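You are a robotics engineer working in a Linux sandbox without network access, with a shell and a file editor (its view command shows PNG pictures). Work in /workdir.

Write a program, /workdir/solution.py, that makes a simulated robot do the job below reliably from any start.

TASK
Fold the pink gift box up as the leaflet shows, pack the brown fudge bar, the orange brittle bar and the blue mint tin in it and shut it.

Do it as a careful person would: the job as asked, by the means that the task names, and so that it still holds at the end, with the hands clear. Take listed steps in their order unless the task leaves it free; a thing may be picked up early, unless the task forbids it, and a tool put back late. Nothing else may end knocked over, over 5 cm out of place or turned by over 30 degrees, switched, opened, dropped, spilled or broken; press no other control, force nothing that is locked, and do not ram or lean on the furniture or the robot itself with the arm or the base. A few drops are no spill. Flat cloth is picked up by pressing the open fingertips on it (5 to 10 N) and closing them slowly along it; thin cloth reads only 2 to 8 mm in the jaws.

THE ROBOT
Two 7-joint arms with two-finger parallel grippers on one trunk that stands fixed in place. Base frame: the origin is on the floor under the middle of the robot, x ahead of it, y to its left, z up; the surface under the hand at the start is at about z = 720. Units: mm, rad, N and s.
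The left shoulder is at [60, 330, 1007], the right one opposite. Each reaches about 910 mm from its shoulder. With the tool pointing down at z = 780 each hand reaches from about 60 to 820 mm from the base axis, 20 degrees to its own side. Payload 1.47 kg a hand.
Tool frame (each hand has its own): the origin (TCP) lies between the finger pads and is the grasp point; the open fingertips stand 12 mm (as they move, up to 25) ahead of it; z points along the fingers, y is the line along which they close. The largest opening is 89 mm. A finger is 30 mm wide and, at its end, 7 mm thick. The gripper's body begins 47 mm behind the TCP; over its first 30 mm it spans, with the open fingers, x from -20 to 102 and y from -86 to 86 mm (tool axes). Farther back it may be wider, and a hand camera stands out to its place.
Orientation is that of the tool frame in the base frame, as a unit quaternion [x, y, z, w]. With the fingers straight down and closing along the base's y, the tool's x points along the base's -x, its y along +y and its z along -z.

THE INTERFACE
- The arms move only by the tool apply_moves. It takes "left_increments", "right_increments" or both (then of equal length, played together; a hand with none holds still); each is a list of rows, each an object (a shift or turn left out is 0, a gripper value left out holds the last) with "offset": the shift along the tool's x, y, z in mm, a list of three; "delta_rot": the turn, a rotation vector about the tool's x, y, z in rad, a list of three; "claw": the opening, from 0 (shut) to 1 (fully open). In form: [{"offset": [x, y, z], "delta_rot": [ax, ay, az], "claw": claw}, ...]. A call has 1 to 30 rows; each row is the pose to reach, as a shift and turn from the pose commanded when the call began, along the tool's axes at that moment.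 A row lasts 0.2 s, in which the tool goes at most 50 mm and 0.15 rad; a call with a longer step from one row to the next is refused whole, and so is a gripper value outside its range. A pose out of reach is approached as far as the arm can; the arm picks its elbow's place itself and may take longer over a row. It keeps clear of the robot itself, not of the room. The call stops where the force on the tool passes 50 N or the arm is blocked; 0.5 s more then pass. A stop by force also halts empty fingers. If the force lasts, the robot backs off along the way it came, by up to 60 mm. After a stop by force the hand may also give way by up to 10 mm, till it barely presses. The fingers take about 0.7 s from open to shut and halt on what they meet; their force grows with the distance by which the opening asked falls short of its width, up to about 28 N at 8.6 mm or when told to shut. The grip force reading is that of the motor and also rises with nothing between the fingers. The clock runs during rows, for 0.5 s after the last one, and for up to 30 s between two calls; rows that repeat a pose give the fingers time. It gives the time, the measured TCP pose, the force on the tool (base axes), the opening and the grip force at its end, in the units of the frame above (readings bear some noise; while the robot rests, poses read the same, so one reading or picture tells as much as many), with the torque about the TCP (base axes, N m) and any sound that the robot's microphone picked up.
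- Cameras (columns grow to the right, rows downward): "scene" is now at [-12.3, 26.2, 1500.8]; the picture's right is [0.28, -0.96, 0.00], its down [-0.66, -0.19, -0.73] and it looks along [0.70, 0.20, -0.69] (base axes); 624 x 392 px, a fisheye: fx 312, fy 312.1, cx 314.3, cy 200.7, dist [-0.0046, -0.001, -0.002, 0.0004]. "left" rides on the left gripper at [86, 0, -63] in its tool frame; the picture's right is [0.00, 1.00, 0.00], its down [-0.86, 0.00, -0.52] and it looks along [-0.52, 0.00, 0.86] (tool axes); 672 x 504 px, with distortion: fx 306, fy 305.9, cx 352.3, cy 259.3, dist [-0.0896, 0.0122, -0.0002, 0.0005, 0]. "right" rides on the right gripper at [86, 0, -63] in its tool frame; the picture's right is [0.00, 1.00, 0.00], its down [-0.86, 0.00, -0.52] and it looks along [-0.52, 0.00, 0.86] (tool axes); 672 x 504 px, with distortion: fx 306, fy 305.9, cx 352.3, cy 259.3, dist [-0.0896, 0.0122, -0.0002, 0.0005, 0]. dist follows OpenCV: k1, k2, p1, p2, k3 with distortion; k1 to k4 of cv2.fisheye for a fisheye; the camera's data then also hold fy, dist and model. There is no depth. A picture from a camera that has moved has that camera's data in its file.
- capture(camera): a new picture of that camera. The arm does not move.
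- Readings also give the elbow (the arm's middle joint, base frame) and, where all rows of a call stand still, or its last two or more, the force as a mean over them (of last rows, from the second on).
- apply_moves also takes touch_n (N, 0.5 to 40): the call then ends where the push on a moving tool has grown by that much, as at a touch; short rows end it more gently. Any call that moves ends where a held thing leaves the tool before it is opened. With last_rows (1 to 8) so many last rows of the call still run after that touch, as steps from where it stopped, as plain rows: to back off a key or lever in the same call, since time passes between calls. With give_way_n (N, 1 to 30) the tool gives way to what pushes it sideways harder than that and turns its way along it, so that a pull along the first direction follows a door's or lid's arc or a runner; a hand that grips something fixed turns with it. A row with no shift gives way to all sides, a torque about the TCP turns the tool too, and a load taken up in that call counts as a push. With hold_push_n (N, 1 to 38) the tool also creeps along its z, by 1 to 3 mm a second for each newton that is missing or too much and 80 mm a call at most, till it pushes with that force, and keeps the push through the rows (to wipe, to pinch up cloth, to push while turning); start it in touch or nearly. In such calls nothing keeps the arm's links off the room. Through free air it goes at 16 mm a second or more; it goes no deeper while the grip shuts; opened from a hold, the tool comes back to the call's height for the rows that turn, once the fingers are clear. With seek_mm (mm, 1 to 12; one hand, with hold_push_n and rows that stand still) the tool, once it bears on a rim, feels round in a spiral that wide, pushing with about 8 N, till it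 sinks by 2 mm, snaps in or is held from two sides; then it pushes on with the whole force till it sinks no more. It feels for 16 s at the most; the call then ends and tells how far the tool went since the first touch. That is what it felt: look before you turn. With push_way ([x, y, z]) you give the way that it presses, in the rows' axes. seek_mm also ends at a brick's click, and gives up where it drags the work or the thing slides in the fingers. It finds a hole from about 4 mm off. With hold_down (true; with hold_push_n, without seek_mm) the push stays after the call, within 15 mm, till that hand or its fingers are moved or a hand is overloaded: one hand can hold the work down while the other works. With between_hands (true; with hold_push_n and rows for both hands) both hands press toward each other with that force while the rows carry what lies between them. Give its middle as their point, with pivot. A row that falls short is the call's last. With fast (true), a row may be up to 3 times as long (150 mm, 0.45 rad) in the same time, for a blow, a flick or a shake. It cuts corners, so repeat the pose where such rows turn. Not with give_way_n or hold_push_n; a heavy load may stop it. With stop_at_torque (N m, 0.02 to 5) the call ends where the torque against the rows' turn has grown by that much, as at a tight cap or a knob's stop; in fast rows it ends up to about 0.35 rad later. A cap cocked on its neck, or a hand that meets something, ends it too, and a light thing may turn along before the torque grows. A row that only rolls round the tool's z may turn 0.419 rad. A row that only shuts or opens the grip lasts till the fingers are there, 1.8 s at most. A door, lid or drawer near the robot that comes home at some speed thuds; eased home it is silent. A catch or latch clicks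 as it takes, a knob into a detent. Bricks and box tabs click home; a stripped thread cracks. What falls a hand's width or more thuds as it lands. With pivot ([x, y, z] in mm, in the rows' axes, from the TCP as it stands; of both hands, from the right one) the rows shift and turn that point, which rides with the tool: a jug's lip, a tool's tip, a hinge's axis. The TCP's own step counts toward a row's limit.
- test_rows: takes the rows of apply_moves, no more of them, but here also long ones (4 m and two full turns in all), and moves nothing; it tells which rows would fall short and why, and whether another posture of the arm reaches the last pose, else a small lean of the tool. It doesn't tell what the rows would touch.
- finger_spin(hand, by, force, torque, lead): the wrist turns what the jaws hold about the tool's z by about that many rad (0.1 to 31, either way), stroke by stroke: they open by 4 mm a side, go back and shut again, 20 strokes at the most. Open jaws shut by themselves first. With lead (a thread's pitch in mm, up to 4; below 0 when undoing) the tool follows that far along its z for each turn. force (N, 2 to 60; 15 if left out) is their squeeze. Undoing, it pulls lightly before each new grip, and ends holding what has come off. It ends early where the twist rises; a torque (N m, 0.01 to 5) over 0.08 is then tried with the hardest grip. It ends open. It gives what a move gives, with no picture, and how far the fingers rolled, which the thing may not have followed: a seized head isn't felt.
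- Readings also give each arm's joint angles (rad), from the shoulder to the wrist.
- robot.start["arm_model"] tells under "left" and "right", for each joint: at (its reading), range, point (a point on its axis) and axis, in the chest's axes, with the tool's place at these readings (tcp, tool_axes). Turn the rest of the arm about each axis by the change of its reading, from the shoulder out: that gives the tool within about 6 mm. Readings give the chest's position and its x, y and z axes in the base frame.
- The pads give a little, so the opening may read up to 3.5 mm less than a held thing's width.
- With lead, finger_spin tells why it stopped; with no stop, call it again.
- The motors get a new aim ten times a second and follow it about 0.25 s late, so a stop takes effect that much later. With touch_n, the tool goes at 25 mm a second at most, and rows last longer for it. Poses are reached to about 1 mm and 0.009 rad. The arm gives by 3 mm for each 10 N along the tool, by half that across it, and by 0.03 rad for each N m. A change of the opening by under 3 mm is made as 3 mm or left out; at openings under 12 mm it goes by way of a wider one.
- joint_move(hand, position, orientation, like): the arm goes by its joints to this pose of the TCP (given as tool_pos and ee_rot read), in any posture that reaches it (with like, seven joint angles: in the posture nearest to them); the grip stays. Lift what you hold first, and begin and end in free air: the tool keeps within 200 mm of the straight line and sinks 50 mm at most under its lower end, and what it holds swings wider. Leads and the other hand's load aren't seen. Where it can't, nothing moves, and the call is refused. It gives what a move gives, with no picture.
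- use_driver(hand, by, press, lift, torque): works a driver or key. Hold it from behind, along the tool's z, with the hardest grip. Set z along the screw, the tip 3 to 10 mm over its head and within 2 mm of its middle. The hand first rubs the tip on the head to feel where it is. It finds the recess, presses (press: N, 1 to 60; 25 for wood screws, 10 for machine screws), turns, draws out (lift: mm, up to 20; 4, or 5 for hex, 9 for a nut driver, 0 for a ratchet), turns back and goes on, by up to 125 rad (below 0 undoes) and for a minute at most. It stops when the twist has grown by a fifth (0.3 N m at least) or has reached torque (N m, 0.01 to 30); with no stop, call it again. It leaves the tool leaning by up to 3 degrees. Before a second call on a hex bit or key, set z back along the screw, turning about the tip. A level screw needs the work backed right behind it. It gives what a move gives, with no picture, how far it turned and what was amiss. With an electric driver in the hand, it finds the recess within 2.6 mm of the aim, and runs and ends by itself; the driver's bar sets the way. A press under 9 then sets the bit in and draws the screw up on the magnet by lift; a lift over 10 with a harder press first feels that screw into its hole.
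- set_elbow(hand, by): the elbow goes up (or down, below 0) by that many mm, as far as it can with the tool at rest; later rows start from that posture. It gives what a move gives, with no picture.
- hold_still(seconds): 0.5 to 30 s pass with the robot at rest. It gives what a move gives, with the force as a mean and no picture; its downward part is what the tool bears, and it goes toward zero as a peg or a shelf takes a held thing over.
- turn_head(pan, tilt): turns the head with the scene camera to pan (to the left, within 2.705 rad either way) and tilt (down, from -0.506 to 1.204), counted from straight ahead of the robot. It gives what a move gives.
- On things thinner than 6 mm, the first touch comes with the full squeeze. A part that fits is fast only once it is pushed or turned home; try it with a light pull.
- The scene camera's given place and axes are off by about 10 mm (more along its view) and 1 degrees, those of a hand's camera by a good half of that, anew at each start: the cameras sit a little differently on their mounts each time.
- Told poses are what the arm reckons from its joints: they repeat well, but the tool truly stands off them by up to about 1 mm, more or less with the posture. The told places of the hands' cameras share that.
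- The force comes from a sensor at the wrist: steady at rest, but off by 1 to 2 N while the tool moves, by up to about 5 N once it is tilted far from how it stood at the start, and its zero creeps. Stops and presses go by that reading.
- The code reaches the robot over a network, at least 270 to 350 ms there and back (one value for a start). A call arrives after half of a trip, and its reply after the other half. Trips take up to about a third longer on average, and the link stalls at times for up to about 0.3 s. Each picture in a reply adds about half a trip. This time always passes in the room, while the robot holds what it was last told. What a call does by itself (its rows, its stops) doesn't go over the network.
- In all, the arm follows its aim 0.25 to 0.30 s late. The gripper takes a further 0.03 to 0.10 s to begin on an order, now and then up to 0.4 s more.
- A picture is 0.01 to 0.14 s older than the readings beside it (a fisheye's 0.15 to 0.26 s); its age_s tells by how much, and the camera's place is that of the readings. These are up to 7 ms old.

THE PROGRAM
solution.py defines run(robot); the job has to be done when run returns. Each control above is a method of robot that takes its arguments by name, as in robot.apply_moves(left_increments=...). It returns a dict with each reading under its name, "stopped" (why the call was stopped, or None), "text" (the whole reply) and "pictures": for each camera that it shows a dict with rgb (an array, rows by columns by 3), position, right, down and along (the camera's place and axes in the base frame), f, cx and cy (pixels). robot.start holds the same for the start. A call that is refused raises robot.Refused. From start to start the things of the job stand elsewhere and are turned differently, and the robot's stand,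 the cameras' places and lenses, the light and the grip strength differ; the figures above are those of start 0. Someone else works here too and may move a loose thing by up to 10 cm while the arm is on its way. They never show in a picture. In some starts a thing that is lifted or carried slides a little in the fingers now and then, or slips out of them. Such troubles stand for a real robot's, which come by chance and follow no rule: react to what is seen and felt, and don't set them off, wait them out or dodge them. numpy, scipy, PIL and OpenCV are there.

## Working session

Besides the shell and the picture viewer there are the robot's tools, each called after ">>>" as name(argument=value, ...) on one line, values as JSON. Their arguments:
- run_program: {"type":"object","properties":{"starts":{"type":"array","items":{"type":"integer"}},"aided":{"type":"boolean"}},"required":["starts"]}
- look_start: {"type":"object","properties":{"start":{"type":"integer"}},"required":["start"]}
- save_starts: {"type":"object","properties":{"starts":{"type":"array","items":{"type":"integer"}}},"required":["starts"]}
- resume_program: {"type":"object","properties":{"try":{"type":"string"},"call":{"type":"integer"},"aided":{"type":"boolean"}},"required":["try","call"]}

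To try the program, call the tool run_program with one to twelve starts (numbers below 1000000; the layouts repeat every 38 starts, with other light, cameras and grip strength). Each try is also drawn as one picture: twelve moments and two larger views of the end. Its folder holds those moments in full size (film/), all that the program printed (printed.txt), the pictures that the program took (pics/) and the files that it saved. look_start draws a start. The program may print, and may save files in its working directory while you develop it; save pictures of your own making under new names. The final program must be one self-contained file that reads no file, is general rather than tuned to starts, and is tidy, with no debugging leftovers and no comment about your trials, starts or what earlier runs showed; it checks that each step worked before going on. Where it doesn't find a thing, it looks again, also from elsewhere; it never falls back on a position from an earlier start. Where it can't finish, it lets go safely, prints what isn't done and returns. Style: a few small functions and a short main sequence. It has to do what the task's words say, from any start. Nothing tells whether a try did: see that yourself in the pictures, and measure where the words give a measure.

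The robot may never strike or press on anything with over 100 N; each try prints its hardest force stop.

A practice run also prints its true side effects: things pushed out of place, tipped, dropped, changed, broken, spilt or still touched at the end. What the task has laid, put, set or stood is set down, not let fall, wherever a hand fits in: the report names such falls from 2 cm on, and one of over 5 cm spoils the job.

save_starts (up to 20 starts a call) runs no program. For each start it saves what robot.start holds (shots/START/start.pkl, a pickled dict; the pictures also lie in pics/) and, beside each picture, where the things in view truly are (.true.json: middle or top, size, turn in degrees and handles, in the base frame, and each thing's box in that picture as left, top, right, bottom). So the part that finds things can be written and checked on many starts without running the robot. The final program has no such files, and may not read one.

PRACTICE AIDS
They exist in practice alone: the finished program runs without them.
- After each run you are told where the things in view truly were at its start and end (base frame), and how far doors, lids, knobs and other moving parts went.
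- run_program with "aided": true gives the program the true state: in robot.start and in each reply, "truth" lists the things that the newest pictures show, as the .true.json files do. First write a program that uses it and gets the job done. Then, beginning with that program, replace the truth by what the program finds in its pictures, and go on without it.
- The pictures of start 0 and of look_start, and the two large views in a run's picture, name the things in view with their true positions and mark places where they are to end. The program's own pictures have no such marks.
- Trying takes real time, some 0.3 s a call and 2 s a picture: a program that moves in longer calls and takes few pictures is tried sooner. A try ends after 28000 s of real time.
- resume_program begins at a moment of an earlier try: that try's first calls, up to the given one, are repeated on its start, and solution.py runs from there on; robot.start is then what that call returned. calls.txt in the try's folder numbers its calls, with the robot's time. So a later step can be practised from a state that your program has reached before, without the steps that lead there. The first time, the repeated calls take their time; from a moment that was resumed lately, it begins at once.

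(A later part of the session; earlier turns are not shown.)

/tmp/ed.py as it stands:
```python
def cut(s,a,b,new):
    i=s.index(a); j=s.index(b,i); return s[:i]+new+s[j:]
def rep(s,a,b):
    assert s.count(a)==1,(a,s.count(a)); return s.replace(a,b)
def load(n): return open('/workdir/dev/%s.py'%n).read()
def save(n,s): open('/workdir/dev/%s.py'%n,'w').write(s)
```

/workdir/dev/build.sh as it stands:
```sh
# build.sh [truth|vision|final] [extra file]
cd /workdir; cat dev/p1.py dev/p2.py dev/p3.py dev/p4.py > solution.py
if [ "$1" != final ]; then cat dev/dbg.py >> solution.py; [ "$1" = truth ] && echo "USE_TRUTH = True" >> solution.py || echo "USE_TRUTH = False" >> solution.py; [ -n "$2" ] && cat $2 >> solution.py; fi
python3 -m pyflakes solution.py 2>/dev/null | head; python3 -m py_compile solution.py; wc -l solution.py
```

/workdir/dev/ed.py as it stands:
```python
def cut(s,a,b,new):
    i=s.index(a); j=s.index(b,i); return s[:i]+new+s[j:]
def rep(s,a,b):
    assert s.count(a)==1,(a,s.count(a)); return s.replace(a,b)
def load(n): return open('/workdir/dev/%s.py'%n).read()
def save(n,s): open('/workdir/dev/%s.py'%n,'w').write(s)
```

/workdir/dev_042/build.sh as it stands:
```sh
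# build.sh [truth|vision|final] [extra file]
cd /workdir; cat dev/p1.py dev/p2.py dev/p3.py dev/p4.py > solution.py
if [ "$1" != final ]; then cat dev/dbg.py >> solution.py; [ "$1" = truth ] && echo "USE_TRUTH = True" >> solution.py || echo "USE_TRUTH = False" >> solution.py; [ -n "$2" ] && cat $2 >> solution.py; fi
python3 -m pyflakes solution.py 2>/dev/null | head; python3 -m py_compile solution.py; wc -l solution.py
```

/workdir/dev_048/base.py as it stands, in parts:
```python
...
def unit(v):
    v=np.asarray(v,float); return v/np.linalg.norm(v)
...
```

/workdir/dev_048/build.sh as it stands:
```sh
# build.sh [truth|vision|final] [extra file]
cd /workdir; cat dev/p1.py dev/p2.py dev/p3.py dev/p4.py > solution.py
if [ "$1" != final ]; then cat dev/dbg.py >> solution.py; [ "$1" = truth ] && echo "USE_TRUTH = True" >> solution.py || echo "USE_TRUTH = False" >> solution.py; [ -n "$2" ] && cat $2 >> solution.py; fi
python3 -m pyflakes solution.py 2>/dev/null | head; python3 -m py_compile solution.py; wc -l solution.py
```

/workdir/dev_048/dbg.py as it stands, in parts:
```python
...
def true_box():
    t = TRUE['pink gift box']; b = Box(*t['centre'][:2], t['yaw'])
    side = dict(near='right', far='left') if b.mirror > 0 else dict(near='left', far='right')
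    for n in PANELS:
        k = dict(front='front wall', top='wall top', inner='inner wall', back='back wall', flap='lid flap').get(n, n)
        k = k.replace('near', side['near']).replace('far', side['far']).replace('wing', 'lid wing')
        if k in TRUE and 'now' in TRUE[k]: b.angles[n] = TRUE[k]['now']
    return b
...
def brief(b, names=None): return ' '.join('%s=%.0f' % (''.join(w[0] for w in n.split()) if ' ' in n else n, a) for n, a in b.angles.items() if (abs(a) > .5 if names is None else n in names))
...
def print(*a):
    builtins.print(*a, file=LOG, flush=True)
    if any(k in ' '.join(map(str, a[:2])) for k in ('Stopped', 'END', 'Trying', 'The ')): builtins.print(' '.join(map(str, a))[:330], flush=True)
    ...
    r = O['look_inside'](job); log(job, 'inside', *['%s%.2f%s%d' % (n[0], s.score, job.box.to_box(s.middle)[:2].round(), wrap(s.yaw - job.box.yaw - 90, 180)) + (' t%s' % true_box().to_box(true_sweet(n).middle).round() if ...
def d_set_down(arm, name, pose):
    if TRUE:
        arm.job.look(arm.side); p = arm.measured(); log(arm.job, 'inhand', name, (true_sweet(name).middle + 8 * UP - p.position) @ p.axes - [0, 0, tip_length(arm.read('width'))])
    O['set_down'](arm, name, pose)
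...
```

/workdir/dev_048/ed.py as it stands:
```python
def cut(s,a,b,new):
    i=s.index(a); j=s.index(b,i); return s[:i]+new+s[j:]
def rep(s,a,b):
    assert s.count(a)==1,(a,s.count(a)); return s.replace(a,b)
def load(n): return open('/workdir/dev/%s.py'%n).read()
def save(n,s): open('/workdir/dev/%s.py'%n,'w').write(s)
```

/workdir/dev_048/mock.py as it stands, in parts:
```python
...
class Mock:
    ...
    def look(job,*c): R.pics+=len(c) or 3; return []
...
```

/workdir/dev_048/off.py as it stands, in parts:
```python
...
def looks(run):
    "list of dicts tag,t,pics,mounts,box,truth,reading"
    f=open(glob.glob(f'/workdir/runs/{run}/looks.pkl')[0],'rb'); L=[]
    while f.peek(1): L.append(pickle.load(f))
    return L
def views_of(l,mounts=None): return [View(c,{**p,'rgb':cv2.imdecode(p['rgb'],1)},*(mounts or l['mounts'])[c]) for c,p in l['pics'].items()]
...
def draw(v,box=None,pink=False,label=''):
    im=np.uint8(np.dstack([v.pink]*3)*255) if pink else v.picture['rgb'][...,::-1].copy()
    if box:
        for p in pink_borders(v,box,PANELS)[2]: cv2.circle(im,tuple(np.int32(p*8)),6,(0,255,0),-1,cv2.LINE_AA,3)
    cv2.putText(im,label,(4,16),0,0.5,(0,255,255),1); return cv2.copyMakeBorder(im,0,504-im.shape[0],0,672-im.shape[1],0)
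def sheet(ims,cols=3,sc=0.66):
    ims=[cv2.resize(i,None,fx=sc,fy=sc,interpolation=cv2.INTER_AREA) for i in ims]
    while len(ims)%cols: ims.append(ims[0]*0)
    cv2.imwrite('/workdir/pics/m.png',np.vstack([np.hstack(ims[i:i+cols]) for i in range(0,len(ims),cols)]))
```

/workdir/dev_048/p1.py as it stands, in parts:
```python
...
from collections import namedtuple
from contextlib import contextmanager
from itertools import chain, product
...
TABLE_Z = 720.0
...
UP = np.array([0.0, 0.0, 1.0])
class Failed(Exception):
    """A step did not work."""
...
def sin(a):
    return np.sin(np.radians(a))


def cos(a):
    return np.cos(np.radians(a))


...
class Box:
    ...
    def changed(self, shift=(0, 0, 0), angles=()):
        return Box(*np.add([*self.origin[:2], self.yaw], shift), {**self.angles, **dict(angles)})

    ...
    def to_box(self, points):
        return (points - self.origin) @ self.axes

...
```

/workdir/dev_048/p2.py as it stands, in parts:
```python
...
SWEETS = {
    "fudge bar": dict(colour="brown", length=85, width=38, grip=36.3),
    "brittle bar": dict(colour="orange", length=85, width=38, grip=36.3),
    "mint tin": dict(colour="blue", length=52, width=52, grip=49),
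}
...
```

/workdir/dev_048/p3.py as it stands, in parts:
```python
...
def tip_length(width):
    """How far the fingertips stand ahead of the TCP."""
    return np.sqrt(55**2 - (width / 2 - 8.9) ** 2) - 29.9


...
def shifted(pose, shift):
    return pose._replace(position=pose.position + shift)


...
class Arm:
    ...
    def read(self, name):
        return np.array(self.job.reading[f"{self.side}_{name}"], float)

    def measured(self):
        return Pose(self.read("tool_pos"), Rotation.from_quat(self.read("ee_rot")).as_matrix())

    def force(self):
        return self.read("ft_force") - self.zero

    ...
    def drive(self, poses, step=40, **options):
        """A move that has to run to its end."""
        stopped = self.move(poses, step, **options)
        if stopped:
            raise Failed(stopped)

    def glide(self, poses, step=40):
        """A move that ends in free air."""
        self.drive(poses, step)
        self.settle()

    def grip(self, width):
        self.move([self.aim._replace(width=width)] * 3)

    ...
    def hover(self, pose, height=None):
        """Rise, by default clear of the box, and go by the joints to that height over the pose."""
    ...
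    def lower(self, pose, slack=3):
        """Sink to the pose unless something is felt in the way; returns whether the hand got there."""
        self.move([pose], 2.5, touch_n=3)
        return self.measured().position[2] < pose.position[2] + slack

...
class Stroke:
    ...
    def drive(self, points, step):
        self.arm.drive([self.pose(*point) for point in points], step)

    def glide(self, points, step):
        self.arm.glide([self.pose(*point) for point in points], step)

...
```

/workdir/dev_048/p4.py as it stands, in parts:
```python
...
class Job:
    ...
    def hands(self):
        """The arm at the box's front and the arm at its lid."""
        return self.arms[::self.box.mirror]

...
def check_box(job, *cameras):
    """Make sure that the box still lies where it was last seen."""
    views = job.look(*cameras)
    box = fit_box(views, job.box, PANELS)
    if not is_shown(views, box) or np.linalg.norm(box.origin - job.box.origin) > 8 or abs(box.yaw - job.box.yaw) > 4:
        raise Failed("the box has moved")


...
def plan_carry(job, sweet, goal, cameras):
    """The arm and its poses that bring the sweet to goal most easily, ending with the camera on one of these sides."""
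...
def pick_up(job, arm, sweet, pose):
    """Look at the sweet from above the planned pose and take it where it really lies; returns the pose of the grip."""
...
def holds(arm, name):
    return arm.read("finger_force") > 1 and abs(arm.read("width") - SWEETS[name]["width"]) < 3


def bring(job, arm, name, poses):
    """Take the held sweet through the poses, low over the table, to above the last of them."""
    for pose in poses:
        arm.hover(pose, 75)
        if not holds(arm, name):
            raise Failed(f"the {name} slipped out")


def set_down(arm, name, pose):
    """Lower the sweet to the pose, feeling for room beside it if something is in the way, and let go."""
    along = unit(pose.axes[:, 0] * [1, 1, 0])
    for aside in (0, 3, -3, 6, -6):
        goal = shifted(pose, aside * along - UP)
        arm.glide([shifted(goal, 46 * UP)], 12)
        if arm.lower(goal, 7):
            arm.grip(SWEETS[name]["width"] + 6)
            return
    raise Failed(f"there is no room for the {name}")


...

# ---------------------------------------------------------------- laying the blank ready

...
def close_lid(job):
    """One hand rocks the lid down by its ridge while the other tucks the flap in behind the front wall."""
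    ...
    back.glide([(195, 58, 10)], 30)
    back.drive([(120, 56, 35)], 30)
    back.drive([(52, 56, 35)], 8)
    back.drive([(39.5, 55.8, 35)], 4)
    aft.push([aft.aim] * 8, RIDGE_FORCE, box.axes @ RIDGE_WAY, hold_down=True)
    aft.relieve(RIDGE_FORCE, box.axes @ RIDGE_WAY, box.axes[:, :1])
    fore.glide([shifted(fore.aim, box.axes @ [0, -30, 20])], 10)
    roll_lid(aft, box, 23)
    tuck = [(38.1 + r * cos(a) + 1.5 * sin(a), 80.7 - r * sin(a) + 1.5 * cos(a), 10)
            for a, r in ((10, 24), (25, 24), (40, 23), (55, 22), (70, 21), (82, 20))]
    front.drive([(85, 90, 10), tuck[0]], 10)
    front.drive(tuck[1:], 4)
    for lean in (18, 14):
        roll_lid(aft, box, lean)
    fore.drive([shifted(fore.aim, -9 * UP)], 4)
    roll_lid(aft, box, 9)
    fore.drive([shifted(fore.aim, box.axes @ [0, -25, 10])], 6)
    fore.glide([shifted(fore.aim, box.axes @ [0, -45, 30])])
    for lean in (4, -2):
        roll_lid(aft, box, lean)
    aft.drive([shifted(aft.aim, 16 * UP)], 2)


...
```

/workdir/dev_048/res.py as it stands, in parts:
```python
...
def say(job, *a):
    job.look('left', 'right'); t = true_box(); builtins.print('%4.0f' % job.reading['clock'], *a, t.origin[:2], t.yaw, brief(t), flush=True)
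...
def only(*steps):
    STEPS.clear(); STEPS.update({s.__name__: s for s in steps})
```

```bash
cd /workdir && awk '$2+0>=1295 && $2+0<=1312 || $3+0>=1295 && $3+0<=1312' runs/048_start50/calls.txt | cut -c1-80 | head; sed -n '600,603p' runs/048_start50/calls.txt | cut -c1-100; ls runs/048_start50/film; awk '$1>=549 && $1<=690' runs/048_start71/trace.txt | cut -c1-100 | sed 's/carry.//' | awk 'NR>6' | head -42; cat dev/t_shut.py | head -40
```

```text
618 1296.3 s apply_moves
619 1298.0 s apply_moves
620 1299.5 s apply_moves
621 1301.0 s apply_moves
622 1302.7 s apply_moves
623 1304.6 s apply_moves
624 1305.9 s apply_moves
625 1307.4 s apply_moves
626 1309.1 s apply_moves
627 1311.6 s apply_moves
600 1260.3 s capture
601 1262.7 s joint_move
602 1265.2 s joint_move
603 1265.5 s capture
00_0s.png
01_96s.png
02_201s.png
03_377s.png
04_471s.png
05_683s.png
06_898s.png
07_1076s.png
08_1136s.png
09_1209s.png
10_1379s.png
11_1510s.png
 568   bring/hover r [-193.6 -158.8   71.6] F[-0.4  0.1  0.1] w38.0/4   q[ 0.4  1.1  0.   1.  
 569   set_down/glide r [-192.5 -159.8   48.6] F[-0.2 -0.3  0.4] w38.0/3   q[ 0.4  1.1  0.   1
 574   set_down/lower r [-193.9 -159.4   12.1] F[0.1 0.2 0.2] w38.0/4 touch  q[ 0.4  1.2  0.  
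 575   set_down/glide r [-195.4 -160.3   48.8] F[-0.  -0.1 -0.7] w38.0/3   q[ 0.4  1.1  0.   1
 580   set_down/lower r [-197.  -159.5   11.5] F[0.1 0.2 0.4] w38.0/3 touch  q[ 0.4  1.2  0.  
 581   set_down/glide r [-189.5 -159.4   48.4] F[ 0.1 -0.   0.4] w38.0/3   q[ 0.4  1.1  0.   1
 586   set_down/lower r [-190.7 -158.7   11.1] F[0.2 0.  0.8] w38.0/3 touch  q[ 0.4  1.1  0.  
 587   set_down/glide r [-198.8 -159.9   49.3] F[-0.1  0.3 -0.1] w38.0/4   q[ 0.4  1.1  0.   0
 592   set_down/lower r [-199.4 -160.8   11. ] F[0.2 0.  0.8] w38.0/4 touch  q[ 0.4  1.2  0.  
 594   set_down/glide r [-187.2 -158.7   49.3] F[ 0.4 -0.3  0.2] w38.0/3   q[ 0.4  1.1  0.   1
 598   set_down/lower r [-187.6 -157.7   10.4] F[-0.1 -0.2  0. ] w38.0/3 touch  q[ 0.4  1.1  0
 599   bring/hover/rise r [-186.8 -157.5   72. ] F[-0.8  0.6  0. ] w38.0/3   q[ 0.4  1.   0.   1.   
 600   bring/hover r [-192.8  -83.9   71.1] F[ 0.3 -0.6  0.7] w38.0/4   q[ 0.3  1.   0.   1.  
 602   set_down/glide r [-192.6  -82.2   48.4] F[ 0.6  0.3 -0.7] w38.0/3   q[ 0.3  1.1  0.1  1
 607   set_down/lower r [-193.3  -82.3    9.9] F[-0.4  0.2  0.5] w38.0/3 touch  q[ 0.3  1.1  0
 609   set_down/glide r [-195.5  -83.1   48.3] F[-0.8 -0.3 -0.3] w38.0/4   q[ 0.3  1.1  0.   1
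 613   set_down/lower r [-196.3  -83.6    9.9] F[0.2 0.6 0.6] w38.0/4 touch  q[ 0.3  1.2  0.1 
 615   set_down/glide r [-189.4  -81.8   48.2] F[ 0.9 -0.4 -0.4] w38.0/3   q[ 0.3  1.1  0.1  1
 618   set_down/lower r [-189.8  -82.5   20.1] F[-0.6  1.1  0.7] w36.0/0 stopped in row 12 (ri
 619   set_down/glide r [-198.4  -83.8   49. ] F[-0.3  0.6  0.9] w36.0/0   q[ 0.3  1.1  0.1  0
 623   set_down/lower r [-199.1  -84.2   14.5] F[-0.  -0.1 -0.3] w37.6/2 touch  q[ 0.3  1.2  0
 625   set_down/glide r [-186.5  -81.7   48.7] F[ 0.3  0.  -0.6] w37.6/2   q[ 0.3  1.   0.1  1
 629   set_down/lower r [-187.3  -81.4   14.1] F[-0.8 -0.2  0.7] w37.6/2 touch  q[ 0.3  1.1  0
 633   overviews/park/hover l [  55.8 -545.   328.1] F[-0.2 -0.4 -0.4] w88.8/0   q[-0.2 -0.5  0.3  2
 635   park/hover/rise r [-187.4  -81.1   87.1] F[-0.7 -0.2  0.7] w37.6/3   q[ 0.3  1.   0.1  1.1  0
 639   overviews/park/hover r [218.1 -40.3 315.9] F[-0.7  0.3  0.4] w37.6/3   q[-0.2 -0.5  0.3  2.2 
 653   overviews/park/hover l [ -49.4 -442.8  327.6] F[0.  0.1 0.2] w88.8/0   q[ 0.2  0.1  0.   1.6 
 656   overviews/park/hover r [ 72.3 -62.3 315.3] F[-0.1  0.3  0. ] w37.6/3   q[ 0.2  0.1  0.   1.6 
 665   overviews/park/hover l [ 137.3 -518.3  327.9] F[-0.1 -0.3 -0.2] w88.8/0   q[-0.5 -0.8  0.6  2
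 669   overviews/park/hover r [ 268.  -109.4  315.4] F[-0.1 -0.5 -0.2] w37.6/3   q[-0.5 -0.8  0.6  2
 678   pick_up/hover r [355.5 -87.1  96.5] F[-0.7  0.1  0.9] w37.6/3   q[ 0.2 -0.3  0.   2.7  
 680   pick_up/glide r [354.2 -85.6  80.4] F[-0.6 -0.1  0.5] w62.4/0  ['heard: thud'] q[ 0.2 -
 682   overviews/park/hover l [  55.2 -544.2  328. ] F[ 0.1  0.4 -0.4] w88.8/0   q[-0.2 -0.5  0.3  2
 683   park/hover/rise r [354.5 -85.6 100.5] F[ 0.3  0.4 -0.4] w62.4/0   q[ 0.2 -0.3  0.   2.7  0.1 
 687   overviews/park/hover r [217.  -39.7 319.6] F[ 1.2 -0.5 -0.4] w62.4/0   q[-0.2 -0.5  0.3  2.2 
HIDE=('ear','side','front','inner','top')
def ridge(B,e,s=22,dz=0,b=90):
    y,z=chain(56.7,1,(39,s),(b,90-e),1.5)
    return B.tool((0,y,z+dz),down(90,e,90),(-15,0))
def shut(b,B):
    R=down(270,30,270); press(b,'left',*B.tool((0,-47,48.5),R,(-15,0)),12,hold=True); show(b,B,'left',(-15,0))
    h='right'; R=down(90,35,90); at=(-15,0)
    T=lambda y,z: B.tool((0,y,z),R,at)
    travel(b,h,*T(185,58),0,high=880)
    b.path(h,[T(110,56)],step=30); b.path(h,[T(52,56)],step=8)
    b.path(h,[ridge(B,35,dz=1.5)],step=4); show(b,B,h,at); b.truth(h)
    way=lambda: pdir(b.cmd[h][1],B.R@[0,-S(12),-C(12)])
    b.path(h,[b.cmd[h]]*8,hold_push_n=18,push_way=way(),hold_down=True); show(b,B,h,at); b.truth(h)
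    p,Q=b.cmd['left']; b.go('left',p+B.R@[0,-30,20],step=10); b.sync('left')
    def roll(e):
        p,Q=b.cmd[h]; c=p+Q@[7,0,tiplen(0)]; R=B.R@down(90,e,90)
        e0=np.degrees(np.arccos(-Q[2,2]))
        pts=[]
        for a in np.linspace(e0,e,int(abs(e-e0)/2.5)+2)[1:]:
            R=B.R@down(90,a,90); pts.append((c-R@[7,0,tiplen(0)],R))
        b.path(h,pts+pts[-1:],hold_push_n=18,push_way=way(),hold_down=True); show(b,B,h,at); b.truth(h)
    roll(23)
    H=chain(56.7,1,(39,103),(90,67),0)
    L=lambda y,z: B.tool((0,y,z),down(270,10,270),(-15,0))
    A=lambda el,a: L(H[0]-a*C(el)-1.5*S(el),H[1]-a*S(el)+1.5*C(el))
    b.path('left',[L(-85,90),A(10,24)],step=10); show(b,B,'left',at); b.truth('left')
    for pts in ([(25,24),(40,23),(55,22)],[(70,21),(82,20)]):
        b.path('left',[A(*p) for p in pts],step=4); show(b,B,'left',at); b.truth('left')
    roll(18); show(b,B,'left',at); roll(14); show(b,B,'left',at)
    p,Q=b.cmd['left']; b.go('left',p+B.R@[0,-25,10],step=6); b.go('left',p+B.R@[0,-70,40]); b.truth(h)
    roll(6); roll(-2)
    for dz in (7,4,4,6,10,20,40): letgo(b,h,dz); show(b,B,h,at); b.truth(h)
def run(robot):
    b=Bot(robot)
    B=boxof(b.truth('right'))
    h='right'; T=lambda y,z: B.tool((0,y,z),down(90),(15,0))
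    travel(b,h,*T(186,24),0,high=800)
    b.path(h,[T(198.6+24*C(a)-1.5*S(a),2+24*S(a)+1.5*C(a)) for a in (100,85,70,55,40,25,12)],step=5); show(b,B,h,(15,0)); b.truth(h)
    b.path(h,[T(198.6+24*C(a)-1.5*S(a),2+24*S(a)+1.5*C(a)) for a in (40,55,70,90)]+[T(190,60)],step=8); b.sync(h); b.truth(h)
    backup(b,B)
```

```bash
cd /workdir && python3 - <<'E'
exec(open('dev/off.py').read())
L=looks('048_start71')
ims=[]
for t,c in ((532,'scene'),(568,'right'),(600,'right'),(641,'scene')):
    l=min((l for l in L if c in l['pics']),key=lambda l:abs(l['t']-t)); v=[v for v in views_of(l) if v.camera==c][0]; ims.append(draw(v,label=str(t))); print(t,l['truth']['orange brittle bar']['centre'],l['reading']['right_tool_pos'])
sheet(ims,2,0.75)
E
```

```text
532 [803.0, -88.0, 728.0] [400.2, -269.8, 1059.9]
568 [782.0, -19.0, 795.0] [774.5, -23.7, 819.4]
600 [804.0, -93.0, 789.0] [796.7, -95.4, 819.0]
641 [413.0, -266.0, 1029.0] [400.0, -270.4, 1059.9]
```

View /workdir/pics/m.png

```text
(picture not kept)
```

```bash
cd /workdir && python3 - <<'E'
exec(open('/workdir/dev/ed.py').read())
s=load('p4')
s=cut(s,'def bring(','# ---------------------------------------------------------------- laying','''def check_hold(arm, name):
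    if not holds(arm, name):
        raise Failed(f"the {name} slipped out")


def bring(arm, name, poses):
    """Take the held sweet through the poses, low over the table, to above the last of them."""
    for pose in poses:
        arm.hover(pose, 75)
        check_hold(arm, name)


def seat(arm, name, pose):
    """Lower the sweet to the pose, feeling for room beside it if something is in the way."""
    along = unit(pose.axes[:, 0] * [1, 1, 0])
    for aside in (0, 3, -3, 6, -6):
        goal = shifted(pose, aside * along - UP)
        arm.glide([shifted(goal, 46 * UP)], 12)
        if arm.lower(goal, 13):
            return
        check_hold(arm, name)
    raise Failed(f"there is no room for the {name}")


def put_back(arm, name, poses):
    """Take the sweet back through the poses as far as that goes, and down till it bears on something."""
    with suppress(Failed):
        bring(arm, name, poses)
    floor = shifted(arm.aim, (poses[-1].position - arm.aim.position) * UP)
    for _ in range(3):
        if not holds(arm, name) or arm.lower(floor, 13):
            return


def carry(job, sweet, goal, cameras):
    """Take the sweet to goal and let go; if it cannot be set down there, put it back."""
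    arm, poses = plan_carry(job, sweet, goal, cameras)
    poses[0] = pick_up(job, arm, sweet, poses[0])
    try:
        bring(arm, sweet.name, poses[1:])
        if goal[2] > TABLE_Z:
            check_box(job, arm.side)
        seat(arm, sweet.name, poses[-1])
    except Failed:
        if holds(arm, sweet.name):
            put_back(arm, sweet.name, poses[-2::-1])
        raise
    finally:
        arm.grip(SWEETS[sweet.name]["width"] + 6)


''')
s=s.replace("def seat(","def set_down(").replace("        seat(arm","        set_down(arm")
s=cut(s,"    tuck = [(38.1","    fore.drive([shifted(fore.aim, box.axes @ [0, -25, 10])], 6)",'''    tuck = [(38.1 + 23 * cos(a) + 1.5 * sin(a), 80.7 - 23 * sin(a) + 1.5 * cos(a), 10) for a in range(10, 86, 15)]
    front.drive([(85, 90, 10), tuck[0]], 10)
    front.drive([*tuck[1:], (40.5, 52, 10)], 4)
    roll_lid(aft, box, 18)
    front.drive([(40.5, 48, 10)], 4)
    for lean in (14, 9):
        roll_lid(aft, box, lean)
''')
save('p4',s)
s=load('p1'); s=rep(s,"import contextmanager","import contextmanager, suppress"); save('p1',s)
E
cat > dev/x.py <<'E'
RUN='048_start50'; exec(open('/workdir/dev/res.py').read())
DY=-2
O_roll=roll_lid
def roll_lid(arm,box,lean):
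    O_roll(arm,box,lean); job=arm.job; job.look('left'); t=true_box(); f=job.hands()[0]; p=f.measured()
    builtins.print(lean,box.to_box(t.origin)[:2].round(),brief(t,('back','lid','flap')),t.to_box(p.position+p.axes@[-15,0,tip_length(0)])[1:],(f.force()@box.axes)[1:],(arm.force()@box.axes)[1:])
def test(job):
    job.box=job.box.changed((*(job.box.axes@[0.6,DY,0])[:2],0)); close_lid(job); say(job)
only(test)
E
bash dev/build.sh vision dev/x.py; sed -n '594,599p' runs/048_start50/calls.txt
```

```text
1615 solution.py
594 1251.6 s apply_moves
595 1254.8 s joint_move
596 1257.5 s joint_move
597 1259.0 s apply_moves
598 1259.3 s capture
599 1259.8 s capture
```

>>> resume_program(try="048_start50", call=597, aided=true)

```text
start 50: the program ran to its end; ended at 1325 s after 45 calls; force stops 0; side effects: none; picture: runs/049_start50/film.png
truly, at the start (base frame, mm): pink gift box middle [521.0, -462.0, 721.0], turned 98.0 degrees; brown fudge bar middle [380.0, -94.0, 728.0], turned 92.0 degrees; pink gift box inside top [520.0, -463.0, 723.0], turned 98.0 degrees; orange brittle bar middle [552.0, -232.0, 728.0], turned -12.0 degrees; blue mint tin middle [753.0, -226.0, 728.0], turned -95.0 degrees; pink gift box lid flap middle [310.0, -491.0, 721.0], turned to 0.0 degrees (shut 90.0, open 0.0); pink gift box right lid wing middle [361.0, -392.0, 721.0], turned to 0.0 degrees (shut 90.0, open 0.0); pink gift box lid middle [376.0, -482.0, 721.0], turned to 0.0 degrees (shut 90.0, open 0.0); pink gift box right back ear middle [433.0, -373.0, 721.0], turned to 0.0 degrees (shut 90.0, open 0.0); pink gift box back wall middle [446.0, -473.0, 721.0], turned to 0.0 degrees (shut 90.0, open 0.0); pink gift box left lid wing middle [386.0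, -573.0, 721.0], turned to 0.0 degrees (shut 90.0, open 0.0); pink gift box left back ear middle [460.0, -572.0, 721.0], turned to 0.0 degrees (shut 90.0, open 0.0); pink gift box right side middle [508.0, -362.0, 721.0], turned to -0.0 degrees (shut 90.0, open 0.0); pink gift box left side middle [535.0, -563.0, 721.0], turned to -0.0 degrees (shut 90.0, open 0.0); pink gift box right front ear middle [584.0, -352.0, 721.0], turned to -0.0 degrees (shut 90.0, open 0.0); pink gift box front wall middle [597.0, -452.0, 721.0], turned to -0.0 degrees (shut 90.0, open 0.0)
truly, at the end (base frame, mm): pink gift box inside top [541.0, -29.0, 723.0], turned 178.0 degrees; pink gift box back wall middle [539.0, -85.0, 741.0], turned to 86.8 degrees (shut 90.0, open 0.0); pink gift box right lid wing middle [465.0, -29.0, 746.0], turned to 94.5 degrees (shut 90.0, open 0.0); pink gift box lid middle [541.0, -34.0, 760.0], turned to 93.9 degrees (shut 90.0, open 0.0); pink gift box right side middle [460.0, -24.0, 741.0], turned to 90.9 degrees (shut 90.0, open 0.0); pink gift box wall top middle [543.0, 27.0, 761.0], turned to 80.8 degrees (shut 90.0, open 0.0); pink gift box front wall middle [543.0, 30.0, 741.0], turned to 89.3 degrees (shut 90.0, open 0.0); pink gift box inner wall middle [543.0, 23.0, 742.0], turned to 98.1 degrees (shut 90.0, open 0.0); pink gift box lid flap middle [543.0, 18.0, 744.0], turned to 85.4 degrees (shut 90.0, open 0.0)
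truly, parts that move: pink gift box lid flap turns from 90 (shut) to 0 (open) degrees: 0 at the start, 0 to 114.8 on the way, 85.4 at the end; pink gift box right lid wing turns from 90 (shut) to 0 (open) degrees: 0 at the start, 0 to 159.1 on the way, 94.5 at the end; pink gift box lid turns from 90 (shut) to 0 (open) degrees: 0 at the start, 0 to 93.9 on the way, 93.9 at the end; pink gift box right back ear turns from 90 (shut) to 0 (open) degrees: 0 at the start, -71.7 to 155.7 on the way, 89.3 at the end; pink gift box back wall turns from 90 (shut) to 0 (open) degrees: 0 at the start, -0.3 to 91.1 on the way, 86.8 at the end; pink gift box left lid wing turns from 90 (shut) to 0 (open) degrees: 0 at the start, 0 to 168.1 on the way, 99.1 at the end; pink gift box left back ear turns from 90 (shut) to 0 (open) degrees: 0 at the start, -77.2 to 151.6 on the way, 89.3 at the end; pink gift box right side turns from 90 (shut) to 0 (open) degrees: -0 at the start, -0 to 158.3 on the way, 90.9 at the end
23 [-2.  1.] back=91 lid=67 flap=56 [-78.1  58.5] [ 0.  -0.2] [ 6.9 20. ]
18 [-2.  1.] back=91 lid=72 flap=113 [-42.7  50.9] [-3.6 -0.4] [ 6.7 19.8]
14 [-1.  1.] back=91 lid=74 flap=114 [-42.5  46.3] [-3.5 -0.3] [ 7.7 20. ]
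9 [-1.  1.] back=91 lid=76 flap=112 [-44.   44.5] [-4.1 -0.4] [10.1 21.6]
4 [-1.  0.] back=91 lid=86 flap=93 [-110.1   88.1] [-0.2  0. ] [ 6.9 19.9]
-2 [-1.  0.] back=91 lid=92 flap=88 [-110.1   88.1] [-0.1 -0.1] [ 6.  20.3]
1315 [541. -27.] 178.0 front=89 top=81 inner=98 back=87 lid=94 flap=85 ns=91 nw=94 nfe=90 nbe=89 fs=91 fw=99 ffe=90 fbe=89
The box is folded, packed and shut.
1323 END front=89 top=81 inner=98 back=87 lid=94 flap=85 ns=91 nw=94 nfe=90 nbe=89 fs=91 fw=99 ffe=90 fbe=89 [-49   5   3]-3 [50  4  3]1 [0 3 3]-88
```

```bash
cd /workdir && sed -i 's/^DY=.*/DY=2.5/' dev/x.py && bash dev/build.sh vision dev/x.py; grep -h 'look_inside' runs/048_start*/log.txt | awk -F'err' '{print $2}' | awk 'NR%5==0' | tr '\n' ' '
```

```text
1615 solution.py
 [-1.   0.4] 0.8  [-0.2  0.7] -0.1  [ 0.6 -2. ] 0.2  [-1.7  0.6] 0.7  [1.  2.1] 0.1  [-0.   0.2] -0.2  [-0.8  0.3] -0.2 
```

>>> resume_program(try="048_start50", call=597, aided=true)

```text
start 50: the program ran to its end; ended at 1325 s after 45 calls; force stops 0; side effects: none; picture: runs/050_start50/film.png
truly, at the start (base frame, mm): pink gift box middle [521.0, -462.0, 721.0], turned 98.0 degrees; brown fudge bar middle [380.0, -94.0, 728.0], turned 92.0 degrees; pink gift box inside top [520.0, -463.0, 723.0], turned 98.0 degrees; orange brittle bar middle [552.0, -232.0, 728.0], turned -12.0 degrees; blue mint tin middle [753.0, -226.0, 728.0], turned -95.0 degrees; pink gift box lid flap middle [310.0, -491.0, 721.0], turned to 0.0 degrees (shut 90.0, open 0.0); pink gift box right lid wing middle [361.0, -392.0, 721.0], turned to 0.0 degrees (shut 90.0, open 0.0); pink gift box lid middle [376.0, -482.0, 721.0], turned to 0.0 degrees (shut 90.0, open 0.0); pink gift box right back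 ear middle [433.0, -373.0, 721.0], turned to 0.0 degrees (shut 90.0, open 0.0); pink gift box back wall middle [446.0, -473.0, 721.0], turned to 0.0 degrees (shut 90.0, open 0.0); pink gift box left lid wing middle [386.0, -573.0, 721.0], turned to 0.0 degrees (shut 90.0, open 0.0); pink gift box left back ear middle [460.0, -572.0, 721.0], turned to 0.0 degrees (shut 90.0, open 0.0); pink gift box right side middle [508.0, -362.0, 721.0], turned to -0.0 degrees (shut 90.0, open 0.0); pink gift box left side middle [535.0, -563.0, 721.0], turned to -0.0 degrees (shut 90.0, open 0.0); pink gift box right front ear middle [584.0, -352.0, 721.0], turned to -0.0 degrees (shut 90.0, open 0.0); pink gift box front wall middle [597.0, -452.0, 721.0], turned to -0.0 degrees (shut 90.0, open 0.0)
truly, at the end (base frame, mm): pink gift box inside top [541.0, -29.0, 723.0], turned 178.0 degrees; pink gift box back wall middle [539.0, -85.0, 741.0], turned to 86.8 degrees (shut 90.0, open 0.0); pink gift box right lid wing middle [465.0, -29.0, 746.0], turned to 94.5 degrees (shut 90.0, open 0.0); pink gift box lid middle [541.0, -34.0, 760.0], turned to 93.6 degrees (shut 90.0, open 0.0); pink gift box right side middle [460.0, -24.0, 741.0], turned to 90.9 degrees (shut 90.0, open 0.0); pink gift box wall top middle [543.0, 26.0, 761.0], turned to 80.8 degrees (shut 90.0, open 0.0); pink gift box front wall middle [544.0, 30.0, 741.0], turned to 89.3 degrees (shut 90.0, open 0.0); pink gift box inner wall middle [543.0, 22.0, 742.0], turned to 98.0 degrees (shut 90.0, open 0.0); pink gift box lid flap middle [543.0, 18.0, 744.0], turned to 85.7 degrees (shut 90.0, open 0.0)
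truly, parts that move: pink gift box lid flap turns from 90 (shut) to 0 (open) degrees: 0 at the start, 0 to 116.7 on the way, 85.7 at the end; pink gift box right lid wing turns from 90 (shut) to 0 (open) degrees: 0 at the start, 0 to 94.5 on the way, 94.5 at the end; pink gift box lid turns from 90 (shut) to 0 (open) degrees: 0 at the start, 0 to 93.6 on the way, 93.6 at the end; pink gift box right back ear turns from 90 (shut) to 0 (open) degrees: 0 at the start, 0 to 96.5 on the way, 89.3 at the end; pink gift box back wall turns from 90 (shut) to 0 (open) degrees: 0 at the start, 0 to 91 on the way, 86.8 at the end; pink gift box left lid wing turns from 90 (shut) to 0 (open) degrees: 0 at the start, 0 to 99.2 on the way, 99.1 at the end; pink gift box left back ear turns from 90 (shut) to 0 (open) degrees: 0 at the start, 0 to 96.2 on the way, 89.3 at the end; pink gift box right side turns from 90 (shut) to 0 (open) degrees: -0 at the start, -0 to 90.9 on the way, 90.9 at the end
23 [-2. -3.] back=91 lid=67 flap=56 [-73.7  61.6] [-0.1  0. ] [ 6.9 22.2]
18 [-2. -4.] back=90 lid=73 flap=117 [-41.3  51.1] [-7.1  1. ] [ 7.  21.2]
14 [-2. -4.] back=90 lid=76 flap=114 [-41.9  46.3] [-7.9  0. ] [ 8.4 19.9]
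9 [-2. -4.] back=91 lid=77 flap=113 [-43.   44.3] [-8.3 -0.4] [ 9.3 21.6]
4 [-2. -4.] back=91 lid=87 flap=93 [-106.9   87.7] [0.1 0.1] [ 6.3 21.2]
-2 [-2. -4.] back=91 lid=92 flap=88 [-107.    87.6] [ 0.  -0.2] [ 6.1 20.1]
1315 [541. -27.] 178.0 front=89 top=81 inner=98 back=87 lid=94 flap=86 ns=91 nw=94 nfe=90 nbe=89 fs=91 fw=99 ffe=90 fbe=89
The box is folded, packed and shut.
1323 END front=89 top=81 inner=98 back=87 lid=94 flap=86 ns=91 nw=94 nfe=90 nbe=89 fs=91 fw=99 ffe=90 fbe=89 [-49   5   3]-3 [50  4  3]0 [0 3 3]-88
```

```bash
cd /workdir; grep -B2 -A4 Trying runs/048_start61/log.txt | cut -c1-130 | grep -v inside;  grep -B1 -A3 Trying runs/048_start74/log.txt | cut -c1-130| grep -v inside; grep -B3 -A1 'left the tool' runs/048_start68/trace.txt | cut -c1-90; grep -B2 -A5 'left the tool' runs/048_start68/log.txt | grep see; for r in runs/048_*; do echo $r $(grep -c click $r/log.txt) $(grep pinch_front $r/trace.txt | wc -l) $(grep table $r/log.txt | awk '{print $NF}') $(grep -o 'inside f.*' $r/log.txt | tail -1 | grep -o '[fbm]0\.[0-9]*') $(grep raise_lid $r/log.txt | grep -o 'back=[0-9]* lid=[0-9]* flap=[0-9]*') $(grep fold_sides $r/log.txt | grep -o 'seen .s=[0-9]*') $(grep fold_lid $r/log.txt | grep -o 'seen .w=[0-9]*'); done; grep -h inhand runs/048_*/log.txt | tr -d '[]' | awk '{ if ($5>2.5||$5<-2.5||$7>2||$7<-5) print }'; cat dev/stats.py | head -20
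```

```text
 933 sweets m0.76[4. 1.]
 942 see mint tin 0.69 right [ 695. -443.  720.] err [0. 0. 0.] 0.0
Trying again to pack the mint tin: the fingers have no room beside the mint tin
 966 sweets m0.70[5. 1.]
 976 see mint tin 0.75 right [ 747. -440.  720.] err [ 1. -1.  0.] 0.0
 839 see fudge bar 0.76 left [375. 187. 720.] err [0. 2. 0.] -1.0
Trying again to pack the fudge bar: the fudge bar is not under the hand
 860 sweets f0.78[0. 3.]
1071   carry/pick_up/grip l [  35.4 -265.1    4.2] F[-0.6  0.2  0.2] w37.6/6   q[ 0.1  0.4
1072   bring/hover/rise l [  36.2 -265.1   74.9] F[-0.3 -0.2 -0.3] w37.6/5   q[ 0.1  0.2  
1075   carry/bring/hover l [  39.8 -122.    74.7] F[-0.   0.2 -0.1] w37.6/5   q[ 0.5  0.3 
1076   carry/bring/hover l [ 32.9 -69.8  75.8] F[-0.   1.1  0.9] w35.2/0 stopped (left han
1078   stand_over/hover/rise l [ 34.8 -69.9 172.7] F[ 0.1 -1.1 -0.1] w35.2/0   q[ 0.6  0.2
1062 see brittle bar 0.86 left [516. 240. 720.] err [-1.  0.  0.] 0.0
1068 see brittle bar 0.81 left [516. 240. 720.] err [-3. -1.  0.] 0.0
1094 see brittle bar 0.82 left [508.  83. 720.] err [-1.  1.  0.] -1.0
1100 see brittle bar 0.77 left [508.  83. 720.] err [-2. -1.  0.] -1.0
runs/048_start40 1 9 0.83 f0.72 b0.71 m0.79 back=31 lid=25 flap=56 seen fs=95 seen ns=94 seen fw=99 seen nw=92
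runs/048_start49 1 13 0.76 f0.70 b0.73 m0.84 back=32 lid=24 flap=56 seen fs=95 seen ns=94 seen fw=99 seen nw=92
runs/048_start50 1 10 0.72 f0.76 b0.77 m0.89 back=30 lid=27 flap=56 seen fs=95 seen ns=93 seen fw=98 seen nw=94
runs/048_start61 1 8 0.76 f0.71 b0.75 m0.84 back=31 lid=25 flap=55 seen fs=95 seen ns=93 seen fw=100 seen nw=94
runs/048_start62 1 9 0.83 f0.80 b0.84 m0.90 back=34 lid=21 flap=56 seen fs=95 seen ns=94 seen fw=99 seen nw=92
runs/048_start68 1 8 0.63 click'] f0.70 b0.79 m0.88 back=33 lid=23 flap=56 seen fs=95 seen ns=94 seen fw=98 seen nw=92
runs/048_start71 0 0 0.78
runs/048_start74 1 9 0.77 f0.69 b0.81 m0.89 back=31 lid=24 flap=56 seen fs=95 seen ns=94 seen fw=99 seen nw=93
  85 inhand brittle bar -2.4 -0.2  4. 
  40 inhand brittle bar  3.4  0.3 -3.7
  42 inhand fudge bar -6.4 -0.2  1.5
  84 inhand brittle bar -3.2 -0.9  2.1
 103 inhand brittle bar  6.  -0.1 -3.6
  45 inhand fudge bar  2.9  0.3 -3.1
1123 inhand mint tin -4.8 -0.1  1.9
  66 inhand fudge bar -4.4  0.6 -3.6
 105 inhand brittle bar -3.6  1.  -4.3
1166 inhand mint tin -3.8 -0.1  2.5
  41 inhand fudge bar  3.8 -0.  -3.6
 600 inhand brittle bar -3.3  1.6  6.6
import sys; sys.path.insert(0,'dev')
from cam import *
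tiles={'fudge':[],'brittle':[],'tin':[]}; st={k:[] for k in list(tiles)+['box']}
for s in range(38):
    T={}
    for c in ('scene','left','right'):
        for t in json.load(open(f'shots/{s}/pics/000_{c}.true.json'))['things']: T[t['name']]=t
    for c in ('scene','left','right'):
        p=load(f'shots/{s}/pics/000_{c}.png'); im=p['rgb'].astype(np.float32)
        v=im.min(2); w=np.median(im[v>np.percentile(v,70)],0); p['rgb']=np.clip(im/w*200,0,255).astype(np.uint8)
        for k,n in (('fudge','brown fudge bar'),('brittle','orange brittle bar'),('tin','blue mint tin'),('box','pink gift box')):
            if n not in T: continue
            x,y,z=T[n]['centre']; uv=project(p,[x,y,z])[0]
            if not(30<uv[0]<im.shape[1]-30 and 30<uv[1]<(380 if c!='scene' else 370)) or (np.array([x,y,z])-p['position'])@p['along']<50: continue
            o=ortho(p,x-64,x+64,y-64,y+64,728,1.6)
            if k in tiles: tiles[k].append(o[:80,:80])
            if k=='box': st[k].append(np.median(o[25:55,25:55].reshape(-1,3),0))
a=np.array(st['box']); r=(a[:,0]-a[:,1])/(a[:,0]+a[:,1]); print(np.round(np.sort(r),2)); print(np.round(np.sort((a[:,2]-a[:,1])/(a[:,0]-a[:,1]+1e-3))[r>.08],2))
L=tiles['fudge'][:80]+tiles['brittle'][:40]+tiles['tin'][:40]
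while len(L)%20: L.append(L[0]*0)
```

```bash
cd /workdir && grep -h click runs/048_*/log.txt | cut -c1-50; ARMS=5 python3 dev/mock.py 0 33; bash dev/build.sh vision
```

```text
 658   holding/press/push r [ 33.6 135.1   1.7] F[
 615   feel_edge/push_in/push l [-110.2  158.4    
 852   holding/press/push l [ 32.4 134.9   1.6] F[
 591   holding/relieve/push r [ 32.8 134.8   2.8] 
 751   holding/press/push r [ 33.  134.9   2. ] F[
 777   feel_edge/feel_table/touch r [-117.8  158. 
 588   holding/relieve/push l [ 33.  135.1   2.1] 
0 578,-157,162 -> 530,-20,-180 l:f0>320,50 r:b0>330,-110 rS18(-0.3) rD154(-0.1) l:f0 r:b0 r:m20 t=948 pics=90
33 532,-515,-37 -> 487,-99,173 r:f0>310,-550 r:b0>710,-200 r:m20>830,-330 rS-50(-0.3) rD170(-0.4) rS-50(-0.4) rS-50(-0.5) rD170(-0.2) rD51(-0.1) r:f-20 r:b0 r:m20 t=1105 pics=100
1606 solution.py
```

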